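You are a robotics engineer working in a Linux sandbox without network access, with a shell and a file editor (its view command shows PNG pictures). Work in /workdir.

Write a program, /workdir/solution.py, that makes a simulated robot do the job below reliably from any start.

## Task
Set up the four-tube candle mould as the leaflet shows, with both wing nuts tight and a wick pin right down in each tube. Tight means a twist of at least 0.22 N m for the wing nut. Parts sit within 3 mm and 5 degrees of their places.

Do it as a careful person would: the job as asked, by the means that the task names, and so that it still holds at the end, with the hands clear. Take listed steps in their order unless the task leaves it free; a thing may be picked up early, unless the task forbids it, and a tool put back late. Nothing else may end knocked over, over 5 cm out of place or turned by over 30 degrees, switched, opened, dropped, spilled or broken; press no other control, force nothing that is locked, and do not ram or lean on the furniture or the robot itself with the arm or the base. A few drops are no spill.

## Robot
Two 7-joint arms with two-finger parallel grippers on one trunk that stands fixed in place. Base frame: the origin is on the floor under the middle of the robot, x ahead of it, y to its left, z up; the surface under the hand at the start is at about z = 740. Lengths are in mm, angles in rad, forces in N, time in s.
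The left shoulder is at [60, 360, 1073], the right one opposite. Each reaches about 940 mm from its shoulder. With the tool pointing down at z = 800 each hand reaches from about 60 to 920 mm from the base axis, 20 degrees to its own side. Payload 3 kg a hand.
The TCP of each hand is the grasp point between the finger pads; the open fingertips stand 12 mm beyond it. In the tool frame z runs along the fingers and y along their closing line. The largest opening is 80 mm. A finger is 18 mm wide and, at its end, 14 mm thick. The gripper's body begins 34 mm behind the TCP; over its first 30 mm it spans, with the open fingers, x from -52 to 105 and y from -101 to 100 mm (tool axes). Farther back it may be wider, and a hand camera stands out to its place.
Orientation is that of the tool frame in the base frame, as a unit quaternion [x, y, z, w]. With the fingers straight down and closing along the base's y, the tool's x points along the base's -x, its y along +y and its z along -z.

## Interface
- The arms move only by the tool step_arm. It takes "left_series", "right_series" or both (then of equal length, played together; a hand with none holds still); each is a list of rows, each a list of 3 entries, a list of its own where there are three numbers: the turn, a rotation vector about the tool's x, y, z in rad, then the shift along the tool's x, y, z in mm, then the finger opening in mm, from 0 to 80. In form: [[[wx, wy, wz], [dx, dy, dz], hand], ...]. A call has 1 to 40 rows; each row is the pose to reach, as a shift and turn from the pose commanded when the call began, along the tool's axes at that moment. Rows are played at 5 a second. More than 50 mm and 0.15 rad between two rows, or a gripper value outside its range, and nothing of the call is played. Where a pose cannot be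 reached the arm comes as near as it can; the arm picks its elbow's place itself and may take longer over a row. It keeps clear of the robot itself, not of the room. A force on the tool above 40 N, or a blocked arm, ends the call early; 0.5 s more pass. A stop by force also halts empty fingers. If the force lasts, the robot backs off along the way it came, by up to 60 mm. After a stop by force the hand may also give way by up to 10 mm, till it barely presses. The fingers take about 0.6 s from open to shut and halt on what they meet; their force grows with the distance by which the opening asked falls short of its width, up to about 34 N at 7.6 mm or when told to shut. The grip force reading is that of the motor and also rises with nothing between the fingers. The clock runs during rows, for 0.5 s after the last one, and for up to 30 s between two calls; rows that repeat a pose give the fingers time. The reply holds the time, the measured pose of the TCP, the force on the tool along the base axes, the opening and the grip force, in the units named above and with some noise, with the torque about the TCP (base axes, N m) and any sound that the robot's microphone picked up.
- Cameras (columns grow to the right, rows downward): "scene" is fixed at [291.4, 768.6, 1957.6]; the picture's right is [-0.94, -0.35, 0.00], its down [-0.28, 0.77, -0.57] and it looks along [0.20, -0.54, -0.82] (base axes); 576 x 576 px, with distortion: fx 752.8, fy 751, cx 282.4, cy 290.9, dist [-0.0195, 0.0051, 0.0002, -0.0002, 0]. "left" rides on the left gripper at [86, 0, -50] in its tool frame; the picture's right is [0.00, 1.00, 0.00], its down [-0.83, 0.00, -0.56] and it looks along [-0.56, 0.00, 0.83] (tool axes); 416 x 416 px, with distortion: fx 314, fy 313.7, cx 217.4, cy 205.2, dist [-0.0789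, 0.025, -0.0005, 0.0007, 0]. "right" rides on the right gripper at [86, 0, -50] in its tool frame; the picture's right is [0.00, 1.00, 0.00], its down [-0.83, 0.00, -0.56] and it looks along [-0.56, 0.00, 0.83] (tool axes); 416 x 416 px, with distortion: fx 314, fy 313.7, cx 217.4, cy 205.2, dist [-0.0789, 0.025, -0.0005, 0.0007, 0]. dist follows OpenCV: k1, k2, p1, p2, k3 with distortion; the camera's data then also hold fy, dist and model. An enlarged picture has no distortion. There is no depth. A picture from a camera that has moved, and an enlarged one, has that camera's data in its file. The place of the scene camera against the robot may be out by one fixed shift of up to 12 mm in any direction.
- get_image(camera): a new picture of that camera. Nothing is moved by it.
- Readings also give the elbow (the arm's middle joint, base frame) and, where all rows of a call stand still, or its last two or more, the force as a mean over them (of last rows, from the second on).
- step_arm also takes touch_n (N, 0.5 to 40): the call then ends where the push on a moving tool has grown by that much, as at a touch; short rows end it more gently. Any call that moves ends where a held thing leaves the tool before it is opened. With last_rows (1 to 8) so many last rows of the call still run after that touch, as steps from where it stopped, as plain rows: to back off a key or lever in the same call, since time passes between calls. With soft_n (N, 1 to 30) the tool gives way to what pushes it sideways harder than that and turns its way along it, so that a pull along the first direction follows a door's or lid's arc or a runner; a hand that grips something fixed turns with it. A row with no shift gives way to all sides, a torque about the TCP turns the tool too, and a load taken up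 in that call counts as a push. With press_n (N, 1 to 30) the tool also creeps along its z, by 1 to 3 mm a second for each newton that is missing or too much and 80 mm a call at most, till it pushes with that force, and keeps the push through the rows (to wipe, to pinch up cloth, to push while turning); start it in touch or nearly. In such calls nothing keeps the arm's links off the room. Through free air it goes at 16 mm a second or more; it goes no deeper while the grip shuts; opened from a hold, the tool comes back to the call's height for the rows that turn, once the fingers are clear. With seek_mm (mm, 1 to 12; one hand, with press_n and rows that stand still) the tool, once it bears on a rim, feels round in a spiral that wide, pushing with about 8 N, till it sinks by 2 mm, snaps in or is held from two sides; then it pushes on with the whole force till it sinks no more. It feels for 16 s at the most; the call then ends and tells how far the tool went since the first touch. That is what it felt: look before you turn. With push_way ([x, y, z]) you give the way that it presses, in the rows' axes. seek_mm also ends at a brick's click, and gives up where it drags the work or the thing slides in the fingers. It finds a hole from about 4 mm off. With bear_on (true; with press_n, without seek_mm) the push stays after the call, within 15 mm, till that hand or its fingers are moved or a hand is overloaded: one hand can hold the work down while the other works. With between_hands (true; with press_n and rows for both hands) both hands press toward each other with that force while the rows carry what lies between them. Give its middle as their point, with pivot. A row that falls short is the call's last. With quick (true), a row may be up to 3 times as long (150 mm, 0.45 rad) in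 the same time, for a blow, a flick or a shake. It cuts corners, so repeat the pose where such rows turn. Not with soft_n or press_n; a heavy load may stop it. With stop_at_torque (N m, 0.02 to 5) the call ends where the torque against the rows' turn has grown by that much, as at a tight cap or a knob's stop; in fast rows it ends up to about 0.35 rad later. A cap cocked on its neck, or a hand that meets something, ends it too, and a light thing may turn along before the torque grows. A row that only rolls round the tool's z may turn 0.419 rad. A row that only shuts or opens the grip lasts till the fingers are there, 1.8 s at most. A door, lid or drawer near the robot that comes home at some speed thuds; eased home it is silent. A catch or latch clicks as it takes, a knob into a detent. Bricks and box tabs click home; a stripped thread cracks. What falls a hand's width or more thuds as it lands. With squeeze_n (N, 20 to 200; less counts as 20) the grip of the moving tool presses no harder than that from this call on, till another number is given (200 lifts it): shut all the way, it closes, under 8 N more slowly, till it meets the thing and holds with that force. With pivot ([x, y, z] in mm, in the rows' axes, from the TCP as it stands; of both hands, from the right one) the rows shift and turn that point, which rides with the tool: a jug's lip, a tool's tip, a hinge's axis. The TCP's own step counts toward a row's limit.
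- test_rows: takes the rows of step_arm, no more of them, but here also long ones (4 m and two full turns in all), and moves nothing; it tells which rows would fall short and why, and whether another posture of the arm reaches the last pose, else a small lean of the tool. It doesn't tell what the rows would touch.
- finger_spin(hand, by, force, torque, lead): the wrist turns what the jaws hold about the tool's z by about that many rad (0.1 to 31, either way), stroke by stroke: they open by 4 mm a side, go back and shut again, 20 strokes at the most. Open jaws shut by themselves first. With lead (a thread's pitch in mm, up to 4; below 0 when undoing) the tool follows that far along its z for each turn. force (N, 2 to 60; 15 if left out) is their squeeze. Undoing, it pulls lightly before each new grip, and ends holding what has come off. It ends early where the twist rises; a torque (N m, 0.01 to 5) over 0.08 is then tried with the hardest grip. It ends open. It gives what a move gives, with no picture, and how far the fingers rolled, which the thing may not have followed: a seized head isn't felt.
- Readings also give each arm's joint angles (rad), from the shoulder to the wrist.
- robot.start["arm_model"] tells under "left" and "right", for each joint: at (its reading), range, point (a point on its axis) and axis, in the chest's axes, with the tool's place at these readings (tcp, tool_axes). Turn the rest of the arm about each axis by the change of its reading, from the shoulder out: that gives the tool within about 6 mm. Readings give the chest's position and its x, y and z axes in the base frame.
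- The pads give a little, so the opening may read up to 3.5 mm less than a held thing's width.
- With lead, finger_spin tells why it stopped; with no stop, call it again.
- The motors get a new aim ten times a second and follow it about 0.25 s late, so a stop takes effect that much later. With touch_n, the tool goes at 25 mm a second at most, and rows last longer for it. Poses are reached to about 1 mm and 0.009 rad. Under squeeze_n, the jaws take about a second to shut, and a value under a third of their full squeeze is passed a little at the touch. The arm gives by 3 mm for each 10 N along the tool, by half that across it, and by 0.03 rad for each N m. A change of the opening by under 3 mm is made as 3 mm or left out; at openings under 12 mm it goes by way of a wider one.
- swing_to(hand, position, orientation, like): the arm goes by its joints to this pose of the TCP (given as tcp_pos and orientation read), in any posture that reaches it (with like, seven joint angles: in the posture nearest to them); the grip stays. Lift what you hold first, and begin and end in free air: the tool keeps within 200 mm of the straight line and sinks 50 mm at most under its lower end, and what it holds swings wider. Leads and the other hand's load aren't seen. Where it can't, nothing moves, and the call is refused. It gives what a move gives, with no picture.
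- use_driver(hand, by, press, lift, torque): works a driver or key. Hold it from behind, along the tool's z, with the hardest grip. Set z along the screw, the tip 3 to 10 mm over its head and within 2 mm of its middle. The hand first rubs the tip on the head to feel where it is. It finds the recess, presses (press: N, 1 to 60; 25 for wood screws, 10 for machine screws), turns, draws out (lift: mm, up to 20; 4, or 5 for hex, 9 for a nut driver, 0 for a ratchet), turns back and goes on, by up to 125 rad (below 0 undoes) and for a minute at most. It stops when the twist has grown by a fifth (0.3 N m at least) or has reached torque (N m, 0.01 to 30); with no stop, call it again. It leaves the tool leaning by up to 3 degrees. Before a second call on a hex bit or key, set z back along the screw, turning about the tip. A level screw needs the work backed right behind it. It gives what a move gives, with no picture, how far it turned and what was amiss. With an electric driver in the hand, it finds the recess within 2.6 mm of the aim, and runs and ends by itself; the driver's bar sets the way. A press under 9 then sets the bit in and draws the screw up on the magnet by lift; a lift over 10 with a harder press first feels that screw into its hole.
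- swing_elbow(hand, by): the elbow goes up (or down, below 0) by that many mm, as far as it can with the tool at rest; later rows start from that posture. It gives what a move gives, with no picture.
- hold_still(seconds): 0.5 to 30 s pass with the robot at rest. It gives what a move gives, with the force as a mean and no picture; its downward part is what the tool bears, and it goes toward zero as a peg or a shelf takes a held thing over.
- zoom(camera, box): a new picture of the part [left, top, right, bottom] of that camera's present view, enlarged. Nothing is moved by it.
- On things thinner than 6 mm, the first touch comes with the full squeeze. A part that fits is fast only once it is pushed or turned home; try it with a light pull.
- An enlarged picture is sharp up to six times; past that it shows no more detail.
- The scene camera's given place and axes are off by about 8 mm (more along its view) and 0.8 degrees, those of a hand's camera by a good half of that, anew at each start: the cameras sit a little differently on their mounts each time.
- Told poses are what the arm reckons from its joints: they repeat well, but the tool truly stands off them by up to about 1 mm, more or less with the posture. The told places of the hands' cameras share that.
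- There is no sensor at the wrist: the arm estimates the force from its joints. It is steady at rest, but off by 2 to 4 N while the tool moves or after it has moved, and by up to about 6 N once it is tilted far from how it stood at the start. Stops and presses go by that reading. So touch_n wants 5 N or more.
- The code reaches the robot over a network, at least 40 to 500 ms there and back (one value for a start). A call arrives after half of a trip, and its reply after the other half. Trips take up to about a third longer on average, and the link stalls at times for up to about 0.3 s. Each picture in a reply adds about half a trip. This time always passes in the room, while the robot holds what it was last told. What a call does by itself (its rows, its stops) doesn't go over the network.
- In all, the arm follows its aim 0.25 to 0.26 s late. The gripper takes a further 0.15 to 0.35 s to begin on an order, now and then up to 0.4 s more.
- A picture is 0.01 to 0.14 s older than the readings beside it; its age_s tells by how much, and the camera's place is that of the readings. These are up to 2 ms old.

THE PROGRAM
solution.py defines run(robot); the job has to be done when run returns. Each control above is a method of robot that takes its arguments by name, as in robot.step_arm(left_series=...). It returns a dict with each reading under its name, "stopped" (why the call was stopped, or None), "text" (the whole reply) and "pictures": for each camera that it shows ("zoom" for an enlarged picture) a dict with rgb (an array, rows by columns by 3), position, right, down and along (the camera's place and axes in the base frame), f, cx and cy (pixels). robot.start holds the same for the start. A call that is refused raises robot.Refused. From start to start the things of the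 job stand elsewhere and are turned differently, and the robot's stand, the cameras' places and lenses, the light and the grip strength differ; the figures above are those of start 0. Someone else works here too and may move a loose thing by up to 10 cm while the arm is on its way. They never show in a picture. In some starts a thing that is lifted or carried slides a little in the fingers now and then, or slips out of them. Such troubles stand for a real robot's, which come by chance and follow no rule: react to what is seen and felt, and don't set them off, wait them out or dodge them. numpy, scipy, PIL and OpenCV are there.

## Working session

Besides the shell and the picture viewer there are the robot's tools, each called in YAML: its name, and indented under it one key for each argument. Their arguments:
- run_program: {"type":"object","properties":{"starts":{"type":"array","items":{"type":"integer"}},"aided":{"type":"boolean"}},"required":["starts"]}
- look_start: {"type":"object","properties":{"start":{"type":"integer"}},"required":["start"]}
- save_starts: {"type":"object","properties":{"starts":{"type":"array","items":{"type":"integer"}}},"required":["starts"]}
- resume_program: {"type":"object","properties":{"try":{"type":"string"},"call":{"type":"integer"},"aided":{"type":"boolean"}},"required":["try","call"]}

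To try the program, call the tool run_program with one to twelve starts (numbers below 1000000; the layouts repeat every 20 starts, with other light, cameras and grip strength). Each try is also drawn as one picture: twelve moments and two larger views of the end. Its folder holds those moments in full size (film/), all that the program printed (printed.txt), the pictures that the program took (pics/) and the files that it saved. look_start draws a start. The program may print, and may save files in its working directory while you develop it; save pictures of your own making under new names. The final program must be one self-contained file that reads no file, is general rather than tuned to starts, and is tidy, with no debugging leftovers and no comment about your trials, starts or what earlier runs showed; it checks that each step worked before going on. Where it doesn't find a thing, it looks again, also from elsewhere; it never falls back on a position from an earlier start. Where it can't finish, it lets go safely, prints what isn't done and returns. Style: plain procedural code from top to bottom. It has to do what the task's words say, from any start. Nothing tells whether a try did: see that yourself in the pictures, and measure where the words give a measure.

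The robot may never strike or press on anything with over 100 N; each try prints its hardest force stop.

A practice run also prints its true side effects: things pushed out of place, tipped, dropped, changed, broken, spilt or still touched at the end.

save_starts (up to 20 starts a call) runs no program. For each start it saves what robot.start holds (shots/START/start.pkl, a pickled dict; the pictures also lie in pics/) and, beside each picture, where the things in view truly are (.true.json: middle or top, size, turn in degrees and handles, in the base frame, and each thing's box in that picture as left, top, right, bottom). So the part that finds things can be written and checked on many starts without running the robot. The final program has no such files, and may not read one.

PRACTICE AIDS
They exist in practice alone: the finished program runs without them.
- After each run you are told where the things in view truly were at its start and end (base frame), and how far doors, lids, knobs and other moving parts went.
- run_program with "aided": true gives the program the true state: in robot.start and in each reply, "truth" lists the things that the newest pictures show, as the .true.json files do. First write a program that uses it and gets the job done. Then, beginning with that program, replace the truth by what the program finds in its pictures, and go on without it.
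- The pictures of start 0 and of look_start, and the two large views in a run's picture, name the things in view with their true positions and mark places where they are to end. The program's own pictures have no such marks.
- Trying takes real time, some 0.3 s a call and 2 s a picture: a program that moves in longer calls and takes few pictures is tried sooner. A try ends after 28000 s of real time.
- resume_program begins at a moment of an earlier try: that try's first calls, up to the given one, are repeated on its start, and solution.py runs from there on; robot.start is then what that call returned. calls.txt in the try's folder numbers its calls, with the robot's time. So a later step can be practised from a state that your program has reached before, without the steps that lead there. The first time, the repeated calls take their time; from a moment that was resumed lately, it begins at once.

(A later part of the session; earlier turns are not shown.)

run_program:
  starts: [21,22,24,26,28,51,35]

```text
start 21: the program ran to its end; ended at 1480 s after 712 calls; force stops 0; side effects: none; picture: runs/022_start21/film.png
truly, at the start (base frame, mm): mould frame middle [603.0, 121.0, 821.0], turned 32.0 degrees; tip former middle [425.0, 425.0, 759.0], turned -88.0 degrees; mould tube middle [565.0, 405.0, 799.0], turned -137.0 degrees; wick pin middle [500.0, -305.0, 826.0], turned -89.0 degrees; tip former middle [427.0, 299.0, 759.0], turned -109.0 degrees; mould tube middle [569.0, 345.0, 799.0], turned -88.0 degrees; wick pin middle [552.0, -305.0, 826.0], turned -89.0 degrees; tip former middle [496.0, 483.0, 759.0], turned 69.0 degrees; mould tube middle [635.0, 433.0, 799.0], turned -88.0 degrees; wick pin middle [604.0, -303.0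, 826.0], turned -89.0 degrees; tip former middle [723.0, 425.0, 755.0], turned -159.0 degrees; mould tube middle [639.0, 348.0, 799.0], turned -88.0 degrees; wick pin middle [697.0, -309.0, 767.0], turned -8.0 degrees; pouring trough middle [556.0, -159.0, 756.0], turned 1.0 degrees; spacer middle [578.0, -218.0, 752.0], turned 127.0 degrees; spacer middle [625.0, -223.0, 752.0], turned 111.0 degrees
truly, at the end (base frame, mm): mould frame middle [603.0, 121.0, 821.0], turned 32.0 degrees; tip former middle [625.0, 135.0, 761.0], turned -102.0 degrees; mould tube middle [581.0, 107.0, 819.0], turned 180.0 degrees; wick pin middle [499.0, -306.0, 826.0], turned -89.0 degrees; tip former middle [669.0, 163.0, 761.0], turned 74.0 degrees; mould tube middle [625.0, 135.0, 819.0], turned -85.0 degrees; wick pin middle [551.0, -305.0, 826.0], turned -89.0 degrees; tip former middle [537.0, 79.0, 761.0], turned 69.0 degrees; mould tube middle [668.0, 163.0, 819.0], turned 153.0 degrees; wick pin middle [603.0, -304.0, 826.0], turned -89.0 degrees; tip former middle [581.0, 107.0, 761.0], turned -20.0 degrees; mould tube middle [537.0, 79.0, 819.0], turned -85.0 degrees; wick pin middle [698.0, -312.0, 765.0], turned -10.0 degrees; pouring trough middle [603.0, 120.0, 881.0], turned 32.0 degrees; spacer middle [709.0, 187.0, 886.0], turned -64.0 degrees; spacer middle [497.0, 54.0, 886.0], turned 128.0 degrees
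Setback: the nut was put down unseen
Setback: no nut can be brought to its seat
Setback: no nut can be brought to its seat
Stopped: too many setbacks with the nut
Not done: nut at +125 mm, pin at -78 mm, pin at -26 mm, pin at +26 mm, pin at +78 mm

start 22: the program ran to its end; ended at 1517 s after 676 calls; force stops 0; side effects: none; picture: runs/022_start22/film.png
truly, at the start (base frame, mm): mould frame middle [475.0, 0.0, 821.0], turned 174.0 degrees; tip former middle [343.0, 325.0, 759.0], turned -90.0 degrees; mould tube middle [471.0, 312.0, 799.0], turned -68.0 degrees; wick pin middle [392.0, -394.0, 826.0], turned -100.0 degrees; tip former middle [327.0, 218.0, 759.0], turned 87.0 degrees; mould tube middle [489.0, 225.0, 799.0], turned -79.0 degrees; wick pin middle [442.0, -403.0, 826.0], turned -100.0 degrees; tip former middle [623.0, 289.0, 755.0], turned 54.0 degrees; mould tube middle [553.0, 325.0, 799.0], turned -90.0 degrees; wick pin middle [493.0, -410.0, 826.0], turned -100.0 degrees; tip former middle [476.0, 385.0, 759.0], turned -7.0 degrees; mould tube middle [553.0, 240.0, 799.0], turned -90.0 degrees; wick pin middle [609.0, -407.0, 756.0], turned 149.0 degrees; pouring trough middle [472.0, -259.0, 756.0], turned -10.0 degrees; spacer middle [485.0, -341.0, 752.0], turned 83.0 degrees; spacer middle [584.0, -334.0, 752.0], turned -125.0 degrees
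truly, at the end (base frame, mm): mould frame middle [475.0, 0.0, 821.0], turned 174.0 degrees; tip former middle [398.0, 8.0, 761.0], turned -141.0 degrees; mould tube middle [450.0, 2.0, 819.0], turned -105.0 degrees; wick pin middle [397.0, 8.0, 831.0], turned -96.0 degrees; tip former middle [553.0, -8.0, 761.0], turned -22.0 degrees; mould tube middle [398.0, 8.0, 819.0], turned -99.0 degrees; wick pin middle [449.0, 2.0, 831.0], turned -96.0 degrees; tip former middle [502.0, -2.0, 761.0], turned -177.0 degrees; mould tube middle [502.0, -3.0, 819.0], turned -127.0 degrees; wick pin middle [501.0, -2.0, 831.0], turned -96.0 degrees; tip former middle [450.0, 2.0, 761.0], turned 1.0 degrees; mould tube middle [553.0, -8.0, 819.0], turned 129.0 degrees; wick pin middle [553.0, -8.0, 832.0], turned -97.0 degrees; pouring trough middle [475.0, 0.0, 880.0], turned -6.0 degrees; spacer middle [351.0, 13.0, 885.0], turned 62.0 degrees; spacer middle [600.0, -12.0, 886.0], turned -132.0 degrees
Setback: the pin was put down unseen
The mould is set up.

start 24: the program ran to its end; ended at 1815 s after 778 calls; force stops 1, the hardest at 40 N; side effects: none; picture: runs/022_start24/film.png
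truly, at the start (base frame, mm): mould frame middle [480.0, 19.0, 821.0], turned -40.0 degrees; tip former middle [333.0, 373.0, 759.0], turned -89.0 degrees; mould tube middle [486.0, 352.0, 799.0], turned -32.0 degrees; wick pin middle [396.0, -353.0, 826.0], turned -90.0 degrees; tip former middle [369.0, 294.0, 759.0], turned -17.0 degrees; mould tube middle [475.0, 292.0, 799.0], turned -89.0 degrees; wick pin middle [448.0, -354.0, 826.0], turned -90.0 degrees; tip former middle [394.0, 411.0, 759.0], turned 82.0 degrees; mould tube middle [547.0, 356.0, 799.0], turned -133.0 degrees; wick pin middle [498.0, -352.0, 826.0], turned -90.0 degrees; tip former middle [495.0, 419.0, 759.0], turned 138.0 degrees; mould tube middle [545.0, 293.0, 799.0], turned -89.0 degrees; wick pin middle [552.0, -354.0, 826.0], turned -90.0 degrees; pouring trough middle [453.0, -207.0, 756.0], turned 0.0 degrees; spacer middle [503.0, -283.0, 752.0], turned -90.0 degrees; spacer middle [555.0, -271.0, 752.0], turned 38.0 degrees
truly, at the end (base frame, mm): mould frame middle [480.0, 19.0, 821.0], turned -40.0 degrees; tip former middle [460.0, 36.0, 761.0], turned -95.0 degrees; mould tube middle [500.0, 2.0, 819.0], turned -117.0 degrees; wick pin middle [396.0, -353.0, 826.0], turned -90.0 degrees; tip former middle [420.0, 69.0, 761.0], turned 3.0 degrees; mould tube middle [460.0, 35.0, 819.0], turned -83.0 degrees; wick pin middle [448.0, -354.0, 826.0], turned -90.0 degrees; tip former middle [540.0, -31.0, 761.0], turned -107.0 degrees; mould tube middle [420.0, 69.0, 819.0], turned -172.0 degrees; wick pin middle [498.0, -352.0, 826.0], turned -90.0 degrees; tip former middle [500.0, 2.0, 761.0], turned 38.0 degrees; mould tube middle [540.0, -31.0, 819.0], turned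 127.0 degrees; wick pin middle [552.0, -354.0, 826.0], turned -90.0 degrees; pouring trough middle [479.0, 19.0, 881.0], turned -40.0 degrees; spacer middle [385.0, 100.0, 886.0], turned -65.0 degrees; spacer middle [576.0, -61.0, 886.0], turned -121.0 degrees
Setback: the mould was not where it had been seen
Setback: the right hand did not get through (out of reach)
Setback: the right hand did not get through (out of reach)
Setback: no nut can be brought to its seat
Setback: the nut was put down unseen
Setback: no nut can be brought to its seat
Setback: the nut was put down unseen
Stopped: too many setbacks with the nut
Not done: nut at +125 mm, pin at -78 mm, pin at -26 mm, pin at +26 mm, pin at +78 mm

start 26: the program ran to its end; ended at 1682 s after 770 calls; force stops 0; side effects: none; picture: runs/022_start26/film.png
truly, at the start (base frame, mm): mould frame middle [499.0, 64.0, 821.0], turned -24.0 degrees; tip former middle [339.0, 363.0, 759.0], turned -81.0 degrees; mould tube middle [477.0, 386.0, 799.0], turned -81.0 degrees; wick pin middle [396.0, -353.0, 826.0], turned -90.0 degrees; tip former middle [360.0, 249.0, 759.0], turned -134.0 degrees; mould tube middle [501.0, 283.0, 799.0], turned -30.0 degrees; wick pin middle [448.0, -354.0, 826.0], turned -90.0 degrees; tip former middle [406.0, 374.0, 759.0], turned -81.0 degrees; mould tube middle [542.0, 439.0, 799.0], turned -66.0 degrees; wick pin middle [500.0, -353.0, 826.0], turned -90.0 degrees; tip former middle [432.0, 322.0, 759.0], turned -1.0 degrees; mould tube middle [560.0, 314.0, 799.0], turned -81.0 degrees; wick pin middle [594.0, -333.0, 753.0], turned -151.0 degrees; pouring trough middle [453.0, -207.0, 756.0], turned 0.0 degrees; spacer middle [491.0, -257.0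, 752.0], turned 87.0 degrees; spacer middle [545.0, -274.0, 752.0], turned -125.0 degrees
truly, at the end (base frame, mm): mould frame middle [499.0, 64.0, 821.0], turned -24.0 degrees; tip former middle [428.0, 95.0, 761.0], turned -149.0 degrees; mould tube middle [475.0, 74.0, 819.0], turned -134.0 degrees; wick pin middle [396.0, -353.0, 826.0], turned -90.0 degrees; tip former middle [570.0, 32.0, 761.0], turned 83.0 degrees; mould tube middle [571.0, 32.0, 819.0], turned 172.0 degrees; wick pin middle [448.0, -354.0, 826.0], turned -90.0 degrees; tip former middle [475.0, 74.0, 761.0], turned -120.0 degrees; mould tube middle [522.0, 53.0, 819.0], turned -119.0 degrees; wick pin middle [500.0, -353.0, 826.0], turned -90.0 degrees; tip former middle [522.0, 53.0, 761.0], turned 35.0 degrees; mould tube middle [428.0, 95.0, 819.0], turned -118.0 degrees; wick pin middle [595.0, -332.0, 753.0], turned -153.0 degrees; pouring trough middle [499.0, 64.0, 881.0], turned -24.0 degrees; spacer middle [612.0, 12.0, 886.0], turned 31.0 degrees; spacer middle [385.0, 115.0, 886.0], turned -147.0 degrees
Setback: no nut can be brought to its seat
Setback: the nut was put down unseen
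Setback: the nut was put down unseen
Setback: the nut was put down unseen
Setback: the nut was put down unseen
Setback: the nut was put down unseen
Setback: the nut was put down unseen
Stopped: too many setbacks with the nut
Not done: nut at +125 mm, pin at -78 mm, pin at -26 mm, pin at +26 mm, pin at +78 mm

start 28: the program ran to its end; ended at 1351 s after 641 calls; force stops 0; side effects: none; picture: runs/022_start28/film.png
truly, at the start (base frame, mm): mould frame middle [485.0, 32.0, 821.0], turned -86.0 degrees; tip former middle [343.0, 375.0, 759.0], turned -90.0 degrees; mould tube middle [511.0, 396.0, 799.0], turned 67.0 degrees; wick pin middle [396.0, -353.0, 826.0], turned -90.0 degrees; tip former middle [349.0, 247.0, 759.0], turned -35.0 degrees; mould tube middle [483.0, 290.0, 799.0], turned -90.0 degrees; wick pin middle [448.0, -354.0, 826.0], turned -90.0 degrees; tip former middle [431.0, 422.0, 759.0], turned -97.0 degrees; mould tube middle [572.0, 420.0, 799.0], turned 135.0 degrees; wick pin middle [500.0, -353.0, 826.0], turned -90.0 degrees; tip former middle [428.0, 321.0, 759.0], turned -4.0 degrees; mould tube middle [626.0, 279.0, 795.0], turned -19.0 degrees; wick pin middle [679.0, -315.0, 744.0], turned 44.0 degrees; pouring trough middle [453.0, -207.0, 756.0], turned 0.0 degrees; spacer middle [503.0, -283.0, 752.0], turned -90.0 degrees; spacer middle [558.0, -283.0, 752.0], turned -90.0 degrees
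truly, at the end (base frame, mm): mould frame middle [485.0, 32.0, 821.0], turned -86.0 degrees; tip former middle [487.0, 6.0, 761.0], turned -146.0 degrees; mould tube middle [491.0, -46.0, 819.0], turned -169.0 degrees; wick pin middle [480.0, 110.0, 832.0], turned 4.0 degrees; tip former middle [480.0, 110.0, 761.0], turned -61.0 degrees; mould tube middle [483.0, 58.0, 819.0], turned -131.0 degrees; wick pin middle [482.0, 58.0, 831.0], turned 4.0 degrees; tip former middle [491.0, -46.0, 761.0], turned -62.0 degrees; mould tube middle [480.0, 110.0, 819.0], turned 78.0 degrees; wick pin middle [487.0, 5.0, 831.0], turned 4.0 degrees; tip former middle [483.0, 58.0, 761.0], turned 105.0 degrees; mould tube middle [487.0, 6.0, 819.0], turned -59.0 degrees; wick pin middle [490.0, -45.0, 831.0], turned 2.0 degrees; pouring trough middle [484.0, 32.0, 880.0], turned 94.0 degrees; spacer middle [476.0, 156.0, 886.0], turned -114.0 degrees; spacer middle [494.0, -93.0, 885.0], turned -86.0 degrees
Setback: the pin does not sit in the fingers as it should
The mould is set up.

start 51: the program ran to its end; ended at 1630 s after 796 calls; force stops 0; side effects: none; picture: runs/022_start51/film.png
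truly, at the start (base frame, mm): mould frame middle [575.0, 76.0, 821.0], turned 54.0 degrees; tip former middle [380.0, 415.0, 759.0], turned -90.0 degrees; mould tube middle [520.0, 415.0, 799.0], turned -90.0 degrees; wick pin middle [446.0, -303.0, 826.0], turned -90.0 degrees; tip former middle [366.0, 278.0, 759.0], turned -170.0 degrees; mould tube middle [574.0, 322.0, 799.0], turned -134.0 degrees; wick pin middle [498.0, -304.0, 826.0], turned -90.0 degrees; tip former middle [464.0, 416.0, 759.0], turned -3.0 degrees; mould tube middle [675.0, 398.0, 795.0], turned 140.0 degrees; wick pin middle [550.0, -304.0, 826.0], turned -90.0 degrees; tip former middle [449.0, 330.0, 759.0], turned -90.0 degrees; mould tube middle [675.0, 319.0, 795.0], turned -150.0 degrees; wick pin middle [691.0, -279.0, 751.0], turned 28.0 degrees; pouring trough middle [503.0, -157.0, 756.0], turned 0.0 degrees; spacer middle [560.0, -247.0, 752.0], turned 104.0 degrees; spacer middle [630.0, -251.0, 752.0], turned 74.0 degrees
truly, at the end (base frame, mm): mould frame middle [574.0, 76.0, 821.0], turned 54.0 degrees; tip former middle [620.0, 139.0, 761.0], turned -179.0 degrees; mould tube middle [590.0, 97.0, 819.0], turned -78.0 degrees; wick pin middle [446.0, -303.0, 826.0], turned -90.0 degrees; tip former middle [559.0, 54.0, 761.0], turned -146.0 degrees; mould tube middle [530.0, 12.0, 819.0], turned -109.0 degrees; wick pin middle [498.0, -304.0, 826.0], turned -90.0 degrees; tip former middle [590.0, 97.0, 761.0], turned 157.0 degrees; mould tube middle [559.0, 54.0, 819.0], turned 165.0 degrees; wick pin middle [550.0, -303.0, 826.0], turned -90.0 degrees; tip former middle [529.0, 12.0, 761.0], turned -82.0 degrees; mould tube middle [620.0, 139.0, 819.0], turned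 111.0 degrees; wick pin middle [504.0, -174.0, 748.0], turned -121.0 degrees; pouring trough middle [575.0, 75.0, 880.0], turned 54.0 degrees; spacer middle [648.0, 177.0, 886.0], turned 84.0 degrees; spacer middle [501.0, -25.0, 885.0], turned 69.0 degrees
Setback: the left hand did not get through (stopped in row 6 (left hand): the held thing left the tool; the commanded pose is now the measured one)
Setback: the tube did not go in
Setback: the nut was put down unseen
Setback: no nut can be brought to its seat
Setback: the nut was put down unseen
Stopped: too many setbacks with the nut
Not done: nut at +125 mm, pin at -78 mm, pin at -26 mm, pin at +26 mm, pin at +78 mm

start 35: the program ran to its end; ended at 1582 s after 624 calls; force stops 0; side effects: none; picture: runs/022_start35/film.png
truly, at the start (base frame, mm): mould frame middle [489.0, -17.0, 821.0], turned 132.0 degrees; tip former middle [325.0, 320.0, 759.0], turned -82.0 degrees; mould tube middle [476.0, 348.0, 799.0], turned -114.0 degrees; wick pin middle [402.0, -404.0, 826.0], turned -88.0 degrees; tip former middle [337.0, 236.0, 759.0], turned -82.0 degrees; mould tube middle [475.0, 255.0, 799.0], turned -82.0 degrees; wick pin middle [454.0, -402.0, 826.0], turned -88.0 degrees; tip former middle [392.0, 375.0, 759.0], turned -119.0 degrees; mould tube middle [544.0, 381.0, 799.0], turned 123.0 degrees; wick pin middle [504.0, -398.0, 826.0], turned -88.0 degrees; tip former middle [404.0, 245.0, 759.0], turned -82.0 degrees; mould tube middle [548.0, 280.0, 799.0], turned 14.0 degrees; wick pin middle [600.0, -381.0, 753.0], turned -171.0 degrees; pouring trough middle [454.0, -255.0, 756.0], turned 2.0 degrees; spacer middle [484.0, -323.0, 752.0], turned 119.0 degrees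; spacer middle [561.0, -340.0, 752.0], turned -5.0 degrees
truly, at the end (base frame, mm): mould frame middle [489.0, -17.0, 821.0], turned 132.0 degrees; tip former middle [471.0, 2.0, 761.0], turned -175.0 degrees; mould tube middle [472.0, 2.0, 819.0], turned -132.0 degrees; wick pin middle [403.0, -404.0, 826.0], turned -88.0 degrees; tip former middle [542.0, -74.0, 761.0], turned 127.0 degrees; mould tube middle [506.0, -36.0, 819.0], turned -116.0 degrees; wick pin middle [455.0, -402.0, 826.0], turned -88.0 degrees; tip former middle [436.0, 41.0, 761.0], turned 133.0 degrees; mould tube middle [541.0, -75.0, 819.0], turned -74.0 degrees; wick pin middle [505.0, -399.0, 826.0], turned -88.0 degrees; tip former middle [506.0, -36.0, 761.0], turned -10.0 degrees; mould tube middle [437.0, 41.0, 819.0], turned -20.0 degrees; wick pin middle [376.0, -127.0, 744.0], turned -91.0 degrees; pouring trough middle [488.0, -17.0, 881.0], turned -48.0 degrees; spacer middle [573.0, -110.0, 886.0], turned -19.0 degrees; spacer middle [405.0, 75.0, 886.0], turned 57.0 degrees
Setback: no nut can be brought to its seat
Setback: the nut was put down unseen
Setback: the nut is no longer where it was seen
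Stopped: too many setbacks with the nut
Not done: nut at -125 mm, nut at +125 mm, pin at -78 mm, pin at -26 mm, pin at +26 mm, pin at +78 mm
```

```bash
cd /workdir; cat tmp/t_plan.out; for s in 21 26; do echo == $s; grep -nE "TAKE nut|Setback|CHECKPOINT nut|search nut|NO ROUTE|thud|TAKE pin" runs/022_start$s/log.txt | cut -c1-230 | tail -40; done
```

```text
5 199s spR9.7/20s ~nuR12.3/12sP39>13^89 nuL9.3/6 ~nuR5.3/14>14^89 ~nuR11.6/16>48^24 nuR2.2/12
11 246s spR8.6/6 spL11.5/12s nuL8.0/12 ~nuR11.4/0P39>1^89 ~nuR3.3/0>0^89 ~nuR10.7/44>26^18 nuL4.7/0 ~piR7.2/3>89^0(R1)
15 271s foR8.2/0 spR9.5/6 ~spR4.8/0P18 ~nuR11.1/44>27^18 nuR1.5/6 ~nuL18.8/41>27^18 nuR2.4/12 ~piR17.3/0P3>2^89 ~piR14.2/0>89^0
19 273s ~spR9.2/12sP18 nuL9.3/20 ~nuR9.8/0P11>2^89 ~nuR11.4/41>23^24 nuR0.3/0 ~piR12.7/12P38>13^89 ~piR7.9/32>58^0
1 576s nuL8.2/12s ~nuR12.7/23sP12>36^89 ~nuR11.7/37>27^24 nuL4.4/0 ~piR11.4/16>89^0
3 822s ~spR13.0/12sP18 ~nuR23.8/12P12>12^86 nuR7.0/0 ~nuR9.9/12P12>3^89 ~nuR11.6/16>48^24 nuR0.6/6 ~piR10.5/0P37>2^89 ~piR8.3/42>48^0
0 357s ~spR8.2/12sP18 nuR2.2/12 nuR6.0/0 ~piR6.3/6>80^0(R1)
== 21
11:[22 40] search nut 2 [([420, -245, 752], 87), ([532, -236, 755], 0)]
188:[235 498] CHECKPOINT nut -125
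195:[245 513] TAKE nut left cost 8.3 lean 12 yaw -89 slanted open 55 [ 531.62 -236.22  760.98] to seat
288:[382 747] CHECKPOINT nut 125
289:[382 747] TAKE nut right cost 15.0 lean 24 yaw 62 slanted open 26 [ 424.23 -248.71  770.12] to rest [ 476.13 -184.17  751.99] tip 90
306:[409 806] TAKE nut right cost 5.9 lean 17 yaw 30  open 30 [ 472.82 -177.36  759.93] to rest [ 546.13 -182.17  751.99] tip 90
317:[423 846] PRINT Setback: the nut was put down unseen
323:[438 869] search nut 1 [([538, -175, 752], 88)]
328:[444 883] TAKE nut right cost 8.7 lean 0 yaw 221  open 26 [ 537.1  -182.83  765.5 ] to rest [ 534.13 -182.17  751.99] tip 90
342:[467 938] TAKE nut right cost 9.7 lean 12 yaw 30  open 26 [ 525.1  -181.23  767.11] to rest [ 534.13 -182.17  751.99] tip 90
356:[489 984] TAKE nut right cost 9.6 lean 12 yaw 30  open 26 [ 524.78 -181.34  765.11] to rest [ 534.13 -182.17  751.99] tip 90
369:[511 1029] TAKE nut right cost 6.1 lean 17 yaw 211  open 30 [ 534.54 -173.32  759.52] to rest [ 583.83 -178.13  751.99] tip 90
383:[534 1088] PRINT Setback: no nut can be brought to its seat
391:[549 1113] search nut 1 [([594, -175, 752], 91)]
397:[556 1128] TAKE nut right cost 6.9 lean 0 yaw 123  open 26 [ 593.09 -182.58  767.5 ] to rest [ 559.83 -178.13  751.99] tip 90
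412:[579 1176] TAKE nut right cost 5.4 lean 16 yaw 120  open 30 [ 563.74 -171.76  759.58] to rest [ 561.87 -182.18  751.99] tip 90
426:[602 1231] TAKE nut right cost 8.9 lean 12 yaw 154  open 26 [ 571.15 -181.    765.11] to rest [ 559.83 -178.13  751.99] tip 90
440:[625 1280] TAKE nut right cost 5.4 lean 16 yaw 119  open 30 [ 564.29 -171.87  759.62] to rest [ 561.87 -182.18  751.99] tip 90
454:[648 1337] PRINT Setback: no nut can be brought to its seat
462:[663 1362] search nut 1 [([565, -173, 752], 91)]
467:[669 1376] TAKE nut right cost 6.3 lean 16 yaw 148  open 30 [ 564.48 -175.97  759.9 ] to rest [ 563.87 -182.18  751.99] tip 90
483:[693 1428] TAKE nut right cost 6.3 lean 16 yaw 147  open 30 [ 567.89 -176.31  759.53] to rest [ 563.87 -182.18  751.99] tip 90
== 26
11:[22 43] search nut 2 [([423, -269, 753], 85), ([352, -283, 755], 0)]
190:[238 548] CHECKPOINT nut -125
196:[247 563] TAKE nut right cost 4.7 lean 21 yaw 90  open 49 [ 352.02 -282.7   760.93] to seat
287:[380 806] CHECKPOINT nut 125
288:[380 806] TAKE nut right cost 11.8 lean 0 yaw -66  open 26 [ 431.78 -274.72  767.5 ] to rest [ 434.13 -230.17  751.99] tip 90
304:[405 868] TAKE nut right cost 8.0 lean 12 yaw 29  open 26 [ 423.88 -228.82  765.11] to rest [ 434.13 -230.17  751.99] tip 90
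317:[427 914] TAKE nut right cost 7.9 lean 12 yaw 30  open 26 [ 427.21 -227.55  765.11] to rest [ 434.13 -230.17  751.99] tip 90
330:[449 960] TAKE nut right cost 7.9 lean 12 yaw 30  open 26 [ 427.37 -226.02  765.11] to rest [ 434.13 -230.17  751.99] tip 90
343:[472 1010] PRINT Setback: no nut can be brought to its seat
349:[485 1035] search nut 1 [([429, -220, 752], 88)]
354:[491 1052] TAKE nut right cost 6.9 lean 17 yaw 30  open 30 [ 428.77 -224.63  759.41] to rest [ 504.13 -230.17  751.99] tip 90
365:[505 1089] PRINT Setback: the nut was put down unseen
372:[520 1113] search nut 1 [([499, -219, 752], 89)]
377:[526 1127] TAKE nut right cost 7.7 lean 16 yaw 51  open 24 [ 499.28 -224.05  759.48] to rest [ 501.87 -230.18  751.99] tip 90
388:[541 1166] PRINT Setback: the nut was put down unseen
394:[556 1190] search nut 1 [([509, -218, 752], 91)]
399:[562 1205] TAKE nut right cost 7.6 lean 15 yaw 154  open 30 [ 508.62 -222.44  759.27] to rest [ 501.87 -230.18  751.99] tip 90
415:[585 1258] TAKE nut right cost 7.8 lean 16 yaw 150  open 30 [ 504.21 -222.81  759.57] to rest [423.87 -71.83 747.99] tip 90
427:[600 1299] PRINT Setback: the nut was put down unseen
434:[616 1324] search nut 1 [([427, -81, 748], 93)]
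439:[622 1337] TAKE nut left cost 7.6 lean 18 yaw -163  open 30 [427.23 -77.96 755.81] to rest [405.82 -69.87 747.99] tip 90
454:[642 1386] PRINT Setback: the nut was put down unseen
463:[660 1415] search nut 1 [([415, -78, 748], 92)]
468:[666 1430] TAKE nut right cost 7.6 lean 0 yaw 73  open 26 [409.28 -81.53 761.5 ] to rest [397.87 -61.83 747.99] tip 90
481:[688 1480] TAKE nut left cost 7.4 lean 16 yaw -151  open 30 [400.55 -68.75 755.77] to rest [381.82 -59.87 747.99] tip 90
496:[707 1536] PRINT Setback: the nut was put down unseen
505:[725 1568] search nut 1 [([391, -68, 748], 92)]
510:[731 1581] TAKE nut right cost 7.5 lean 0 yaw 74  open 26 [385.06 -71.98 759.5 ] to rest [371.87 -53.83 747.99] tip 90
523:[753 1631] TAKE nut right cost 6.9 lean 16 yaw 30  open 30 [375.13 -60.36 755.5 ] to rest [425.82 -75.87 747.99] tip 90
534:[767 1677] PRINT Setback: the nut was put down unseen
```

```bash
cd /workdir; cat dev/dbg.py; cat src/15_hand.py src/30_parts.py
```

```text
# ======== development only
import pickle, glob, os, time as _time, traceback
np.set_printoptions(precision=2, suppress=True, linewidth=200)
LOG = open('log.txt', 'w'); DBG = {'n': 0, 'time': 0, 'quiet': False, 'pic': 0, 'views': []}
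def log(*a):
    print('[%d %.0f]' % (DBG['n'], DBG['time']), *a, file=LOG, flush=True)
_print = print
def print(*a, **k):
    _print(*a, **k)
    if 'file' not in k: log('PRINT', *a)
class Spy:
    def __init__(s, robot): s.r = robot; s.start = robot.start; s.Refused = robot.Refused
    def __getattr__(s, name):
        def call(**k):
            r = getattr(s.r, name)(**k); DBG['n'] += 1; DBG['time'] = r.get('time', DBG['time']); DBG['last'] = r
            opts = {a: b for a, b in k.items() if not a.endswith(('_series', '_way', 'position', 'like', 'orientation'))}
            if name not in ('get_image', 'zoom') and (r.get('stopped') or opts or 'sound' in r['text'] or 'heard' in r['text']):
                h = k.get('hand') or ('left' if 'left_series' in k else 'right')
                extra = [l for l in r['text'].split('\n') if not l.startswith(('left_', 'right_', 'time', 'chest', 'left joints', 'right joints'))]
                log(name, h[0], opts, 'pos', np.array(r.get(h + '_tcp_pos')), 'F', np.array(r.get(h + '_wrist_force')), 'M', np.array(r.get(h + '_moment')), 'open', r.get(h + '_opening'), '|', ' '.join(extra).replace('the force on the tool changed by as much as was asked', 'touch').split('; the commanded pose now')[0][:200])
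            return r
        return call
_fit = fit
def fit(thing, views, slack, pivot=None):
    before = thing['place']; _fit(thing, views, slack, pivot)
    if DBG['quiet']: return
    P = pose(skin_of(thing).mean(0)) if pivot is None else pivot
    d = np.linalg.inv(P) @ thing['place'] @ np.linalg.inv(before) @ P
    v = views[-1]; im = cv2.resize(v['rgb'], None, fx=1.5, fy=1.5, interpolation=cv2.INTER_CUBIC)
    for p in np.rint((outline_in(v, thing)[1] + .5) * 1.5 - .5).astype(int): im[max(p[1], 0):p[1] + 1, max(p[0], 0):p[0] + 1] = (255, 255, 0)
    DBG['pic'] += 1; os.makedirs('fits', exist_ok=True); cv2.imwrite('fits/%03d.jpg' % DBG['pic'], im[..., ::-1])
    pickle.dump(dict(views=views, thing=[k for k, t in enumerate(THINGS) if t is thing], THINGS=THINGS, before=before, slack=slack, pivot=pivot, me=thing), open('fits/%03d.pkl' % DBG['pic'], 'wb'))
    log('  fit#%d' % DBG['pic'], thing['kind'], 'held' if any(ARM[h]['held'] is thing for h in HANDS) else '', d[:3, 3], np.degrees(Rotation.from_matrix(d[:3, :3]).as_rotvec()), 'sup %.2f' % support(thing, views), 'at', thing['place'][:3, 3])
_search = search
def search(chart, kind, count):
    DBG['quiet'] = True; r = _search(chart, kind, count); DBG['quiet'] = False
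    log('search', kind, count, [(np.round(middle_of(t)).astype(int).tolist(), int(np.degrees(np.arccos(np.clip(t['place'][2, 2], -1, 1))))) for t in r]); return r
_take = take
def take(robot, plan):
    T = plan['tool']
    log('TAKE', plan['thing']['kind'], plan['hand'], 'cost %.1f lean %.0f yaw %.0f' % (plan['cost'], lean_of(T), tool_yaw(plan['hand'], T)), 'slanted' * plan['slanted'], 'open', plan['opening'], T[:3, 3], 'to seat' if plan['seat'] is not None else 'to rest %s tip %.0f' % (plan['goal'][:3, 3], np.degrees(np.arccos(plan['goal'][2, 2] * .99999))))
    _take(robot, plan); log('  width', ARM[plan['hand']]['opening'])
def checkpoint(tag):
    pickle.dump(dict(ARM=ARM, WORLD=WORLD, THINGS=THINGS, time=DBG['time'], n=DBG['n'], tag=tag), open('state_%04d.pkl' % DBG['n'], 'wb')); log('CHECKPOINT', tag)
def restore(robot):
    if robot.start.get('time', 0) < 0.5: return False
    for f in sorted(glob.glob('/workdir/runs/*/state_*.pkl'), reverse=True):
        S = pickle.load(open(f, 'rb'))
        if abs(S['time'] - robot.start['time']) < 0.3 and all(np.linalg.norm(S['ARM'][h]['pose'][:3, 3] - robot.start[h + '_tcp_pos']) < 1 for h in HANDS):
            ARM.update(S['ARM']); WORLD.update(S['WORLD']); THINGS[:] = S['THINGS']; DBG.update(n=S['n'], time=S['time']); note(robot.start); log('RESTORED', f); return True
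    raise RuntimeError('no state for time %s' % robot.start['time'])

_fill_seat = fill_seat
def fill_seat(robot, kind, x):
    if is_done(kind, x): return
    checkpoint('%s %d' % (kind, x)); _fill_seat(robot, kind, x)
_fingers = fingers
def fingers(robot, hand, opening):
    _fingers(robot, hand, opening)
    if opening == 0 and not 11 < ARM[hand]['opening'] < 19: log('  shut', ARM[hand]['opening'])
_let_go = let_go
def let_go(robot, hand):
    log('  let go', ARM[hand]['held']['kind'], ARM[hand]['held']['place'][:3, 3], 'F', ARM[hand]['force']); _let_go(robot, hand)
_roll_to, _stroke = roll_to, stroke
def roll_to(robot, hand, yaw, step, **o):
    m = _roll_to(robot, hand, yaw, step, **o)
    if ARM[hand]['opening'] < 30 and not o: log('     M %.2f' % m, 'yaw %.0f' % tool_yaw(hand, ARM[hand]['pose']), 'open', ARM[hand]['opening'], 'F', ARM[hand]['force'])
    return m
def stroke(robot, hand, nut, last, idle):
    y = tool_yaw(hand, ARM[hand]['pose']); m = _stroke(robot, hand, nut, last, idle)
    log('  STROKE %s from %.0f twist %.2f idle %.2f' % (hand, y, m - ARM[hand]['moment'][2], ARM[hand]['moment'][2]), 'nut', nut['place'][:3, 3], 'h %.1f' % height_over(nut, seat_of('nut', 0))); return m
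_wake, _survey, _run = wake, survey, run
def run(robot):
    global wake, survey
    robot = Spy(robot); t0 = _time.time()
    if restore(robot): wake = survey = lambda robot: None
    try: _run(robot)
    except Exception: print(traceback.format_exc())
    checkpoint('end'); log('REAL %.0f s, cpu %.0f s' % (_time.time() - t0, _time.process_time()))

_go = go
def go(robot, hand, *targets, stride=30.0):
    try:
        _go(robot, hand, *targets, stride=stride)
        q = posture(hand, ARM[hand]['pose'])
        if q is None or np.abs(q - ARM[hand]['angles']).max() > 0.7: log('   posture', hand, ARM[hand]['pose'][:3, 3], ARM[hand]['angles'], q)
    except Trouble:
        d = np.linalg.inv(targets[-1]) @ ARM[hand]['pose']
        log('GO FAILED', targets[-1][:3, 3], 'miss', d[:3, 3], np.degrees(Rotation.from_matrix(d[:3, :3]).as_rotvec()), ARM[hand]['angles'], DBG['last']['text'][-300:].replace('\n', ' ')); raise
_route = route
def route(hand, target):
    r = _route(hand, target)
    if r is None: log('NO ROUTE', hand, target[:3, 3]); pickle.dump(dict(ARM=ARM, WORLD=WORLD, THINGS=THINGS, hand=hand, target=target), open('noroute_%04d.pkl' % DBG['n'], 'wb'))
    return r


def hand_boxes(opening):
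    """Boxes in the tool frame that hold the hand: four for the fingers, then the rest."""
    inner = opening / 2
    spans = [((-9, inner, -9), (9, inner + 14, 12)), ((-9, -inner - 14, -9), (9, -inner, 12)),
             ((-11, inner, -36), (11, inner + 27, -9)), ((-11, -inner - 27, -36), (11, -inner, -9)),
             ((-22, -103, -102), (22, 103, -34)), ((-53, -19, -80), (-20, 19, -38)),
             ((74, -17, -78), (110, 17, -38)), ((20, -12, -90), (80, 12, -55))]
    return np.array(spans, float)


# ---------------------------------------------------------------- the shapes of the things

def lathe(profile, colour, x=0.0):
    """A turned piece: a polygon of (radius, height) round an upright axis. Colour None cuts it out."""
    return {"outline": np.array(profile, float), "colour": colour, "place": pose([x, 0, 0]), "span": None}


def rod(radius, low, high, colour, x=0.0):
    return lathe([(0, low), (radius, low), (radius, high), (0, high)], colour, x)


def plate(xs, ys, span, colour, corner=0.0):
    """A level rectangle with rounded corners, between two heights."""
    outline = []
    for k, (i, j) in enumerate(((1, 1), (0, 1), (0, 0), (1, 0))):
        angles = np.radians(90 * k + np.linspace(0, 90, 4 if corner else 1))
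        centre = np.array([xs[i] + corner * (1 - 2 * i), ys[j] + corner * (1 - 2 * j)])
        outline += list(centre + corner * np.c_[np.cos(angles), np.sin(angles)])
    return {"outline": np.array(outline), "colour": colour, "place": np.eye(4), "span": span}


def fin(outline, thickness, colour):
    """An upright polygon of (x, height)."""
    return {"outline": np.array(outline, float), "colour": colour, "place": pose([0, 0, 0], turn([1, 0, 0], 90)),
            "span": (-thickness / 2, thickness / 2)}


def within(outline, u, v):
    odd = np.zeros(np.shape(u), bool)
    for (u0, v0), (u1, v1) in zip(outline, np.roll(outline, -1, 0)):
        if v0 != v1:
            odd ^= ((v0 > v) != (v1 > v)) & (u < u0 + (v - v0) * (u1 - u0) / (v1 - v0))
    return odd


def solid_at(pieces, points):
    solid = np.zeros(points.shape[:-1], bool)
    for piece in pieces:
        x, y, z = np.moveaxis(apply(np.linalg.inv(piece["place"]), points), -1, 0)
        if piece["span"] is None:
            inside = within(piece["outline"], np.hypot(x, y), z)
        else:
            inside = within(piece["outline"], x, y) & (z > piece["span"][0]) & (z < piece["span"][1])
        solid = solid | inside if piece["colour"] else solid & ~inside
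    return solid


def along_outline(outline, spacing):
    """Points along a polygon, and its direction at each."""
    points, ways = [], []
    for start, end in zip(outline, np.roll(outline, -1, 0)):
        count = int(np.ceil(np.linalg.norm(end - start) / spacing))
        points += [start + (end - start) * (k + 0.5) / count for k in range(count)]
        ways += [unit(end - start)] * count
    return np.array(points), np.array(ways)


def ring(radius, height, spacing):
    count = max(int(2 * np.pi * radius / spacing), 10)
    angles = 2 * np.pi * np.arange(count) / count
    return (np.c_[radius * np.cos(angles), radius * np.sin(angles), np.full(count, height)],
            np.c_[-np.sin(angles), np.cos(angles), np.zeros(count)])


def piece_edges(piece, spacing, eye=None):
    """Points on a piece's edges with their directions; with an eye, also on its round sides' outlines."""
    outline, place = piece["outline"], piece["place"]
    if piece["span"] is None:
        curves = [ring(radius, height, spacing) for radius, height in outline if radius > 0]
        for (radius, low), (other, high) in zip(outline, np.roll(outline, -1, 0)):
            if eye is not None and piece["colour"] and radius == other > 0 and high > low:
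                gaze = eye[:2] - place[:2, 3]
                heights = np.arange(low + spacing / 2, high, spacing)
                for side in (-1, 1):
                    angle = np.radians(heading(gaze)) + side * np.arccos(min(radius / (np.hypot(*gaze) + 1e-6), 1))
                    line = heights[:, None] * UP + radius * np.array([np.cos(angle), np.sin(angle), 0])
                    curves.append((line, 0 * line + UP))
    else:
        points, ways = along_outline(outline, spacing)
        curves = [(np.c_[points, np.full(len(points), level)], np.c_[ways, np.zeros(len(ways))])
                  for level in piece["span"]]
    points, ways = (np.concatenate(column) for column in zip(*curves))
    return apply(place, points), ways @ place[:3, :3].T


def piece_skin(piece, spacing):
    """Points spread over a piece's surface."""
    rim, _ = along_outline(piece["outline"], spacing)
    if piece["span"] is None:
        points = [ring(radius, height, spacing)[0] for radius, height in rim if radius > 0]
    else:
        low, high = piece["span"]
        grid = np.stack(np.meshgrid(*(np.arange(a + spacing / 2, b, spacing) for a, b in zip(rim.min(0), rim.max(0)))), -1)
        face = grid[within(piece["outline"], grid[..., 0], grid[..., 1])]
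        points = [np.c_[face, np.full(len(face), level)] for level in (low, high)]
        points += [np.c_[rim, np.full(len(rim), level)] for level in np.linspace(low, high, int((high - low) / spacing) + 2)]
    return apply(piece["place"], np.concatenate(points))


def shape(pieces, spacing):
    """A thing's pieces, with points on its surface, the colour at each, and a box round it."""
    cuts = [dict(piece, colour="any") for piece in pieces if not piece["colour"]]
    skins = [(piece_skin(piece, 1.5 * spacing), piece["colour"]) for piece in pieces if piece["colour"]]
    skin = np.concatenate([points for points, _ in skins])
    colours = np.concatenate([[colour] * len(points) for points, colour in skins])
    kept = ~solid_at(cuts, skin - 0.01 * UP) & ~solid_at(cuts, skin + 0.01 * UP)
    edges = np.concatenate([piece_edges(piece, 1.5)[0] for piece in pieces])
    return {"pieces": pieces, "spacing": spacing, "skin": skin[kept], "colours": colours[kept], "edges": edges,
            "box": np.array([edges.min(0), edges.max(0)])}


SLOTS = (-78.0, -26.0, 26.0, 78.0)
STUDS = (-125.0, 125.0)
WING = np.array([(7.5, 2), (16, 5), (20.6, 12.7), (20.6, 20.4), (17, 23), (12.6, 20.6), (6.5, 12)])

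SHAPES = {
    "frame": shape(
        [plate((-140, 140), (-42.5, 42.5), (0, 14), "green", 7)]
        + [lathe([(0, 6), (20.5, 6), (20.5, 12), (21.9, 14), (0, 14)], None, x) for x in SLOTS]
        + [lathe([(0, 14), (7, 14), (7, 128), (4, 128), (4, 161.8), (2.9, 162.8), (0, 162.8)], "any", x) for x in STUDS],
        3.0),
    "former": shape(
        [lathe([(1.9, 0), (20, 0), (20, 18), (14.65, 18), (14.65, 27), (12.85, 30), (11.8, 30), (1.9, 18)], "red")], 1.8),
    "tube": shape([lathe([(14.95, 0), (17, 0), (17, 110), (14.95, 110)], "steel")], 2.0),
    "trough": shape(
        [plate((-138, 138), (-28, 28), (0, 9.2), "grey", 7), plate((-107, 107), (-28, 28), (9.2, 24.6), "grey"),
         plate((-104, 104), (-25, 25), (9.2, 24.6), None)]
        + [lathe([(0, 0), (17.4, 0), (17.4, 6), (14.4, 6), (14.4, 8), (15.4, 9.2), (0, 9.2)], None, x) for x in SLOTS]
        + [lathe([(0, 0), (4.8, 0), (4.8, 8), (5.8, 9.2), (0, 9.2)], None, x) for x in STUDS], 3.0),
    "spacer": shape([lathe([(5.6, 0), (9, 0), (9, 17), (5.6, 17), (4.5, 15.9), (4.5, 1.1)], "white")], 1.2),
    "nut": shape([lathe([(4.3, 0), (8, 0), (8, 12), (4.3, 12)], "brass"),
                  fin(WING, 3.8, "brass"), fin(WING * [-1, 1], 3.8, "brass")], 1.2),
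    "pin": shape([lathe([(0, 3.4), (6.5, 3.4), (6.5, 29), (5, 31.5), (0, 31.5)], "dark"), rod(1.5, -121.5, -3.5, "any"),
                  plate((-18.8, 18.8), (-2.5, 2.5), (0, 3.4), "brass"),
                  fin([(-11, -3.5), (11, -3.5), (14, 0), (-14, 0)], 5, "brass")], 1.5),
    "block": shape([plate((-112.5, 112.5), (-23, 23), (0, 44), "wood", 4)], 4.0),
    "left tray": shape([plate((-150, 150), (-125, 125), (0, 12), "teal", 19),
                        plate((-145, 145), (-120, 120), (4, 12), None, 14)], 4.0),
    "right tray": shape([plate((-160, 160), (-125, 125), (0, 12), "teal", 19),
                         plate((-155, 155), (-120, 120), (4, 12), None, 14)], 4.0),
    "leaflet": shape([dict(plate((0, 305), (-210, 210), (-1, 0), "white"), place=pose([0, 0, 4], turn([0, 1, 0], -60)))],
                     6.0),
}
```

```bash
cd /workdir; grep -E "TAKE nut.*to rest.*tip (0|10|18|24|29)$" runs/*/log.txt | cut -c1-200; for s in 24 51 35; do echo == $s; grep -nE "TAKE nut|Setback|CHECKPOINT nut|search nut|NO ROUTE|thud|TAKE pin|GO FAILED|leant" runs/022_start$s/log.txt | cut -c1-200 | head -24; done
```

```text
runs/017_start3/log.txt:[323 742] TAKE nut right cost 16.2 lean 10 yaw -31 slanted open 55 [ 409.4  -345.54  758.77] to rest [ 477.54 -261.99  747.87] tip 29
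runs/017_start5/log.txt:[346 913] TAKE nut right cost 12.6 lean 24 yaw 90  open 55 [354.   -86.68 757.08] to rest [356.   -69.56 743.25] tip 24
runs/019_start1/log.txt:[330 819] TAKE nut right cost 11.9 lean 38 yaw 120  open 55 [ 467.2  -166.7   760.06] to rest [ 470.44 -170.    747.25] tip 24
runs/019_start12/log.txt:[374 802] TAKE nut right cost 10.5 lean 17 yaw -56  open 55 [ 563.38 -213.71  760.15] to rest [ 582.35 -163.44  746.47] tip 18
runs/019_start19/log.txt:[218 552] TAKE nut right cost 11.8 lean 38 yaw 60  open 55 [ 464.8  -214.71  760.06] to rest [ 466.44 -218.    747.25] tip 24
runs/019_start19/log.txt:[367 824] TAKE nut right cost 7.9 lean 12 yaw -60  open 40 [ 516.93 -276.97  759.11] to rest [ 522. -218.  744.] tip 0
runs/019_start19/log.txt:[389 902] TAKE nut right cost 6.6 lean 0 yaw -75  open 18 [ 514.9 -270.1  759.5] to rest [ 592. -216.  744.] tip 0
== 24
11:[22 45] search nut 2 [([421, -273, 752], 95), ([353, -283, 755], 0)]
197:[255 599] PRINT Setback: the mould was not where it had been seen
199:[257 635] GO FAILED [ 450.09 -110.91 1180.48] miss [  1.18 -14.11 -16.38] [ 0.41 -1.31 -1.28] [ 0.13 -0.33  0.23  2.1   0.4   1.45  0.45] each, approached as far as the arm can: row 14 (row 14: th
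200:[257 635] PRINT Setback: the right hand did not get through (out of reach)
202:[259 638] GO FAILED [ 443.34   -2.38 1087.73] miss [   2.59  -85.99 -139.96] [  3.64  -9.82 -13.43] [ 0.13 -0.33  0.23  2.1   0.4   1.45  0.45] ht hand out of reach, approached as far as the arm c
203:[259 638] PRINT Setback: the right hand did not get through (out of reach)
226:[290 722] CHECKPOINT nut -125
232:[299 737] TAKE nut right cost 3.7 lean 21 yaw 90  open 55 [ 352.68 -282.46  760.93] to seat
321:[430 987] CHECKPOINT nut 125
322:[430 987] TAKE nut left cost 15.6 lean 12 yaw -87  open 26 [ 416.57 -279.02  765.11] to rest [ 417.87 -228.18  751.99] tip 90
344:[463 1063] TAKE nut right cost 8.4 lean 16 yaw 150  open 30 [ 420.89 -219.52  759.57] to rest [ 483.83 -224.13  751.99] tip 90
360:[487 1119] TAKE nut right cost 6.5 lean 16 yaw 121  open 30 [ 488.45 -217.25  759.29] to rest [ 531.87 -228.18  751.99] tip 90
374:[511 1182] TAKE nut right cost 8.1 lean 0 yaw 152  open 26 [ 542.23 -225.88  765.5 ] to rest [ 453.83 -224.13  751.99] tip 90
388:[534 1236] PRINT Setback: no nut can be brought to its seat
394:[547 1261] search nut 1 [([465, -221, 752], 91)]
399:[553 1275] TAKE nut right cost 6.6 lean 16 yaw -60  open 30 [ 460.71 -220.39  759.51] to rest [ 523.87 -228.18  751.99] tip 90
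410:[568 1317] PRINT Setback: the nut was put down unseen
416:[583 1342] search nut 1 [([529, -216, 752], 91)]
421:[589 1357] TAKE nut right cost 8.1 lean 0 yaw 168  open 26 [ 534.   -222.25  765.5 ] to rest [ 453.83 -224.13  751.99] tip 90
435:[612 1417] TAKE nut right cost 8.4 lean 24 yaw 120  open 26 [ 457.25 -218.74  766.12] to rest [ 450.65 -216.    751.99] tip 90
448:[634 1468] TAKE nut right cost 7.7 lean 12 yaw 90  open 26 [ 456.14 -222.6   765.11] to rest [ 443.83 -224.13  751.99] tip 90
462:[657 1527] TAKE nut right cost 8.8 lean 12 yaw 119  open 26 [ 452.16 -226.53  765.11] to rest [ 415.83 -224.13  751.99] tip 90
476:[680 1584] PRINT Setback: no nut can be brought to its seat
482:[693 1612] search nut 1 [([424, -217, 752], 90)]
== 51
11:[22 38] search nut 2 [([374, -251, 752], 87), ([478, -233, 755], 0)]
105:[129 276] GO FAILED [520.59 414.88 875.47] miss [ 0.49  0.42 -0.33] [ 0.11 -0.11 -0.11] [ 0.02  0.11 -0.14  2.52  0.03  0.51 -0.14] t_elbow: [-103.0, -398.0, 1353.0] left joints allow a turn about
106:[129 276] PRINT Setback: the left hand did not get through (stopped in row 6 (left hand): the held thing left the tool; the commanded pose is now the measured one)
134:[170 377] PRINT Setback: the tube did not go in
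239:[303 655] CHECKPOINT nut -125
246:[314 670] TAKE nut right cost 7.5 lean 0 yaw -89  open 55 [ 478.18 -227.49  765.  ] to seat
342:[455 912] CHECKPOINT nut 125
343:[455 912] TAKE nut right cost 11.1 lean 24 yaw 66  open 26 [ 384.76 -240.53  766.12] to rest [ 424.13 -180.17  751.99] tip 90
356:[478 957] TAKE nut right cost 6.2 lean 16 yaw 29  open 30 [ 421.88 -172.59  759.26] to rest [ 543.83 -174.13  751.99] tip 90
367:[493 995] PRINT Setback: the nut was put down unseen
375:[510 1019] search nut 1 [([558, -169, 752], 90)]
380:[516 1033] TAKE nut right cost 7.2 lean 0 yaw 139  open 26 [ 558.52 -176.49  765.5 ] to rest [ 559.83 -174.13  751.99] tip 90
394:[539 1082] TAKE nut right cost 5.8 lean 15 yaw 120  open 30 [ 566.24 -170.18  759.46] to rest [ 559.83 -174.13  751.99] tip 90
410:[561 1127] TAKE nut right cost 6.8 lean 0 yaw 122  open 26 [ 565.97 -180.11  765.5 ] to rest [ 569.83 -174.13  751.99] tip 90
424:[584 1172] TAKE nut right cost 5.6 lean 15 yaw -60  open 30 [ 576.18 -171.04  758.86] to rest [ 590.   -177.35  751.99] tip 90
439:[606 1219] TAKE pin right cost 6.8 lean 4 yaw -62  open 27 [ 722.84 -340.17  754.77] to rest [ 463.91 -151.04  750.78] tip 90
451:[622 1262] PRINT Setback: no nut can be brought to its seat
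460:[640 1292] search nut 1 [([592, -166, 752], 88)]
466:[647 1306] TAKE nut right cost 6.6 lean 0 yaw 2  open 26 [ 597.99 -171.25  765.5 ] to rest [ 595.87 -174.18  751.99] tip 90
481:[671 1353] TAKE nut right cost 6.6 lean 16 yaw -30  open 30 [ 598.19 -165.88  760.04] to rest [ 604.   -173.35  751.99] tip 90
492:[685 1389] PRINT Setback: the nut was put down unseen
500:[701 1411] search nut 1 [([604, -165, 752], 87)]
506:[708 1427] TAKE nut right cost 6.1 lean 16 yaw 199  open 30 [ 604.54 -168.77  759.33] to rest [ 591.83 -170.13  751.99] tip 90
523:[732 1483] TAKE nut right cost 5.7 lean 15 yaw -60  open 30 [ 594.84 -168.38  759.61] to rest [ 608.13 -172.17  751.99] tip 90
== 35
11:[22 41] search nut 2 [([403, -318, 752], 90), ([332, -342, 753], 86)]
206:[261 609] CHECKPOINT nut -125
216:[276 631] TAKE nut right cost 11.6 lean 24 yaw 81 slanted open 26 [ 337.29 -343.67  772.12] to rest [ 463.87 -276.18  751.99] tip 90
230:[299 699] TAKE nut right cost 7.2 lean 17 yaw 151  open 30 [ 464.51 -266.6   761.07] to rest [ 542.   -246.65  751.99] tip 90
244:[322 772] TAKE nut right cost 6.7 lean 18 yaw 2  open 30 [ 536.61 -252.94  761.12] to rest [ 536.   -273.35  751.99] tip 90
261:[347 853] TAKE nut right cost 7.4 lean 0 yaw 183  open 26 [ 545.28 -269.55  767.5 ] to rest [ 454.65 -260.    751.99] tip 90
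274:[369 921] TAKE nut right cost 21.7 lean 0 yaw -34  open 26 [ 387.11 -317.78  759.5 ] to rest [ 538.19 -250.19  752.35] tip 90
289:[393 987] TAKE nut right cost 7.1 lean 0 yaw -8  open 26 [ 530.87 -257.28  767.5 ] to rest [ 549.35 -260.    751.99] tip 90
303:[416 1039] TAKE nut right cost 5.5 lean 18 yaw 90  open 30 [ 543.37 -254.22  760.75] to rest [ 538.   -271.35  751.99] tip 90
316:[438 1093] TAKE nut right cost 7.9 lean 0 yaw -3  open 26 [ 529.45 -264.34  767.5 ] to rest [ 548.18 -270.13  751.99] tip 90
329:[460 1147] TAKE pin right cost 21.7 lean 27 yaw 98 slanted open 18 [ 589.32 -313.76  760.3 ] to rest [ 329.   -126.    746.49] tip 90
340:[476 1205] PRINT Setback: no nut can be brought to its seat
348:[493 1239] search nut 2 [([465, -264, 752], 90), ([537, -267, 752], 92)]
358:[506 1264] TAKE nut right cost 6.0 lean 15 yaw -90  open 30 [ 461.9  -266.27  761.12] to rest [610.13  85.83 747.99] tip 90
372:[523 1326] PRINT Setback: the nut was put down unseen
384:[545 1362] search nut 1 [([602, 94, 749], 87)]
391:[553 1378] TAKE nut left cost 7.3 lean 0 yaw 29  open 26 [600.18  86.23 761.5 ] to rest [593.87  85.82 747.99] tip 90
394:[558 1412] PRINT Setback: the nut is no longer where it was seen
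402:[575 1438] search nut 1 [([602, 94, 748], 87)]
409:[583 1453] TAKE nut left cost 7.9 lean 0 yaw -151  open 26 [600.03  86.31 761.5 ] to rest [526.   242.65 751.99] tip 90
423:[606 1521] TAKE nut left cost 6.0 lean 17 yaw -1  open 30 [527.8  249.84 759.85] to rest [526.   242.65 751.99] tip 90
```

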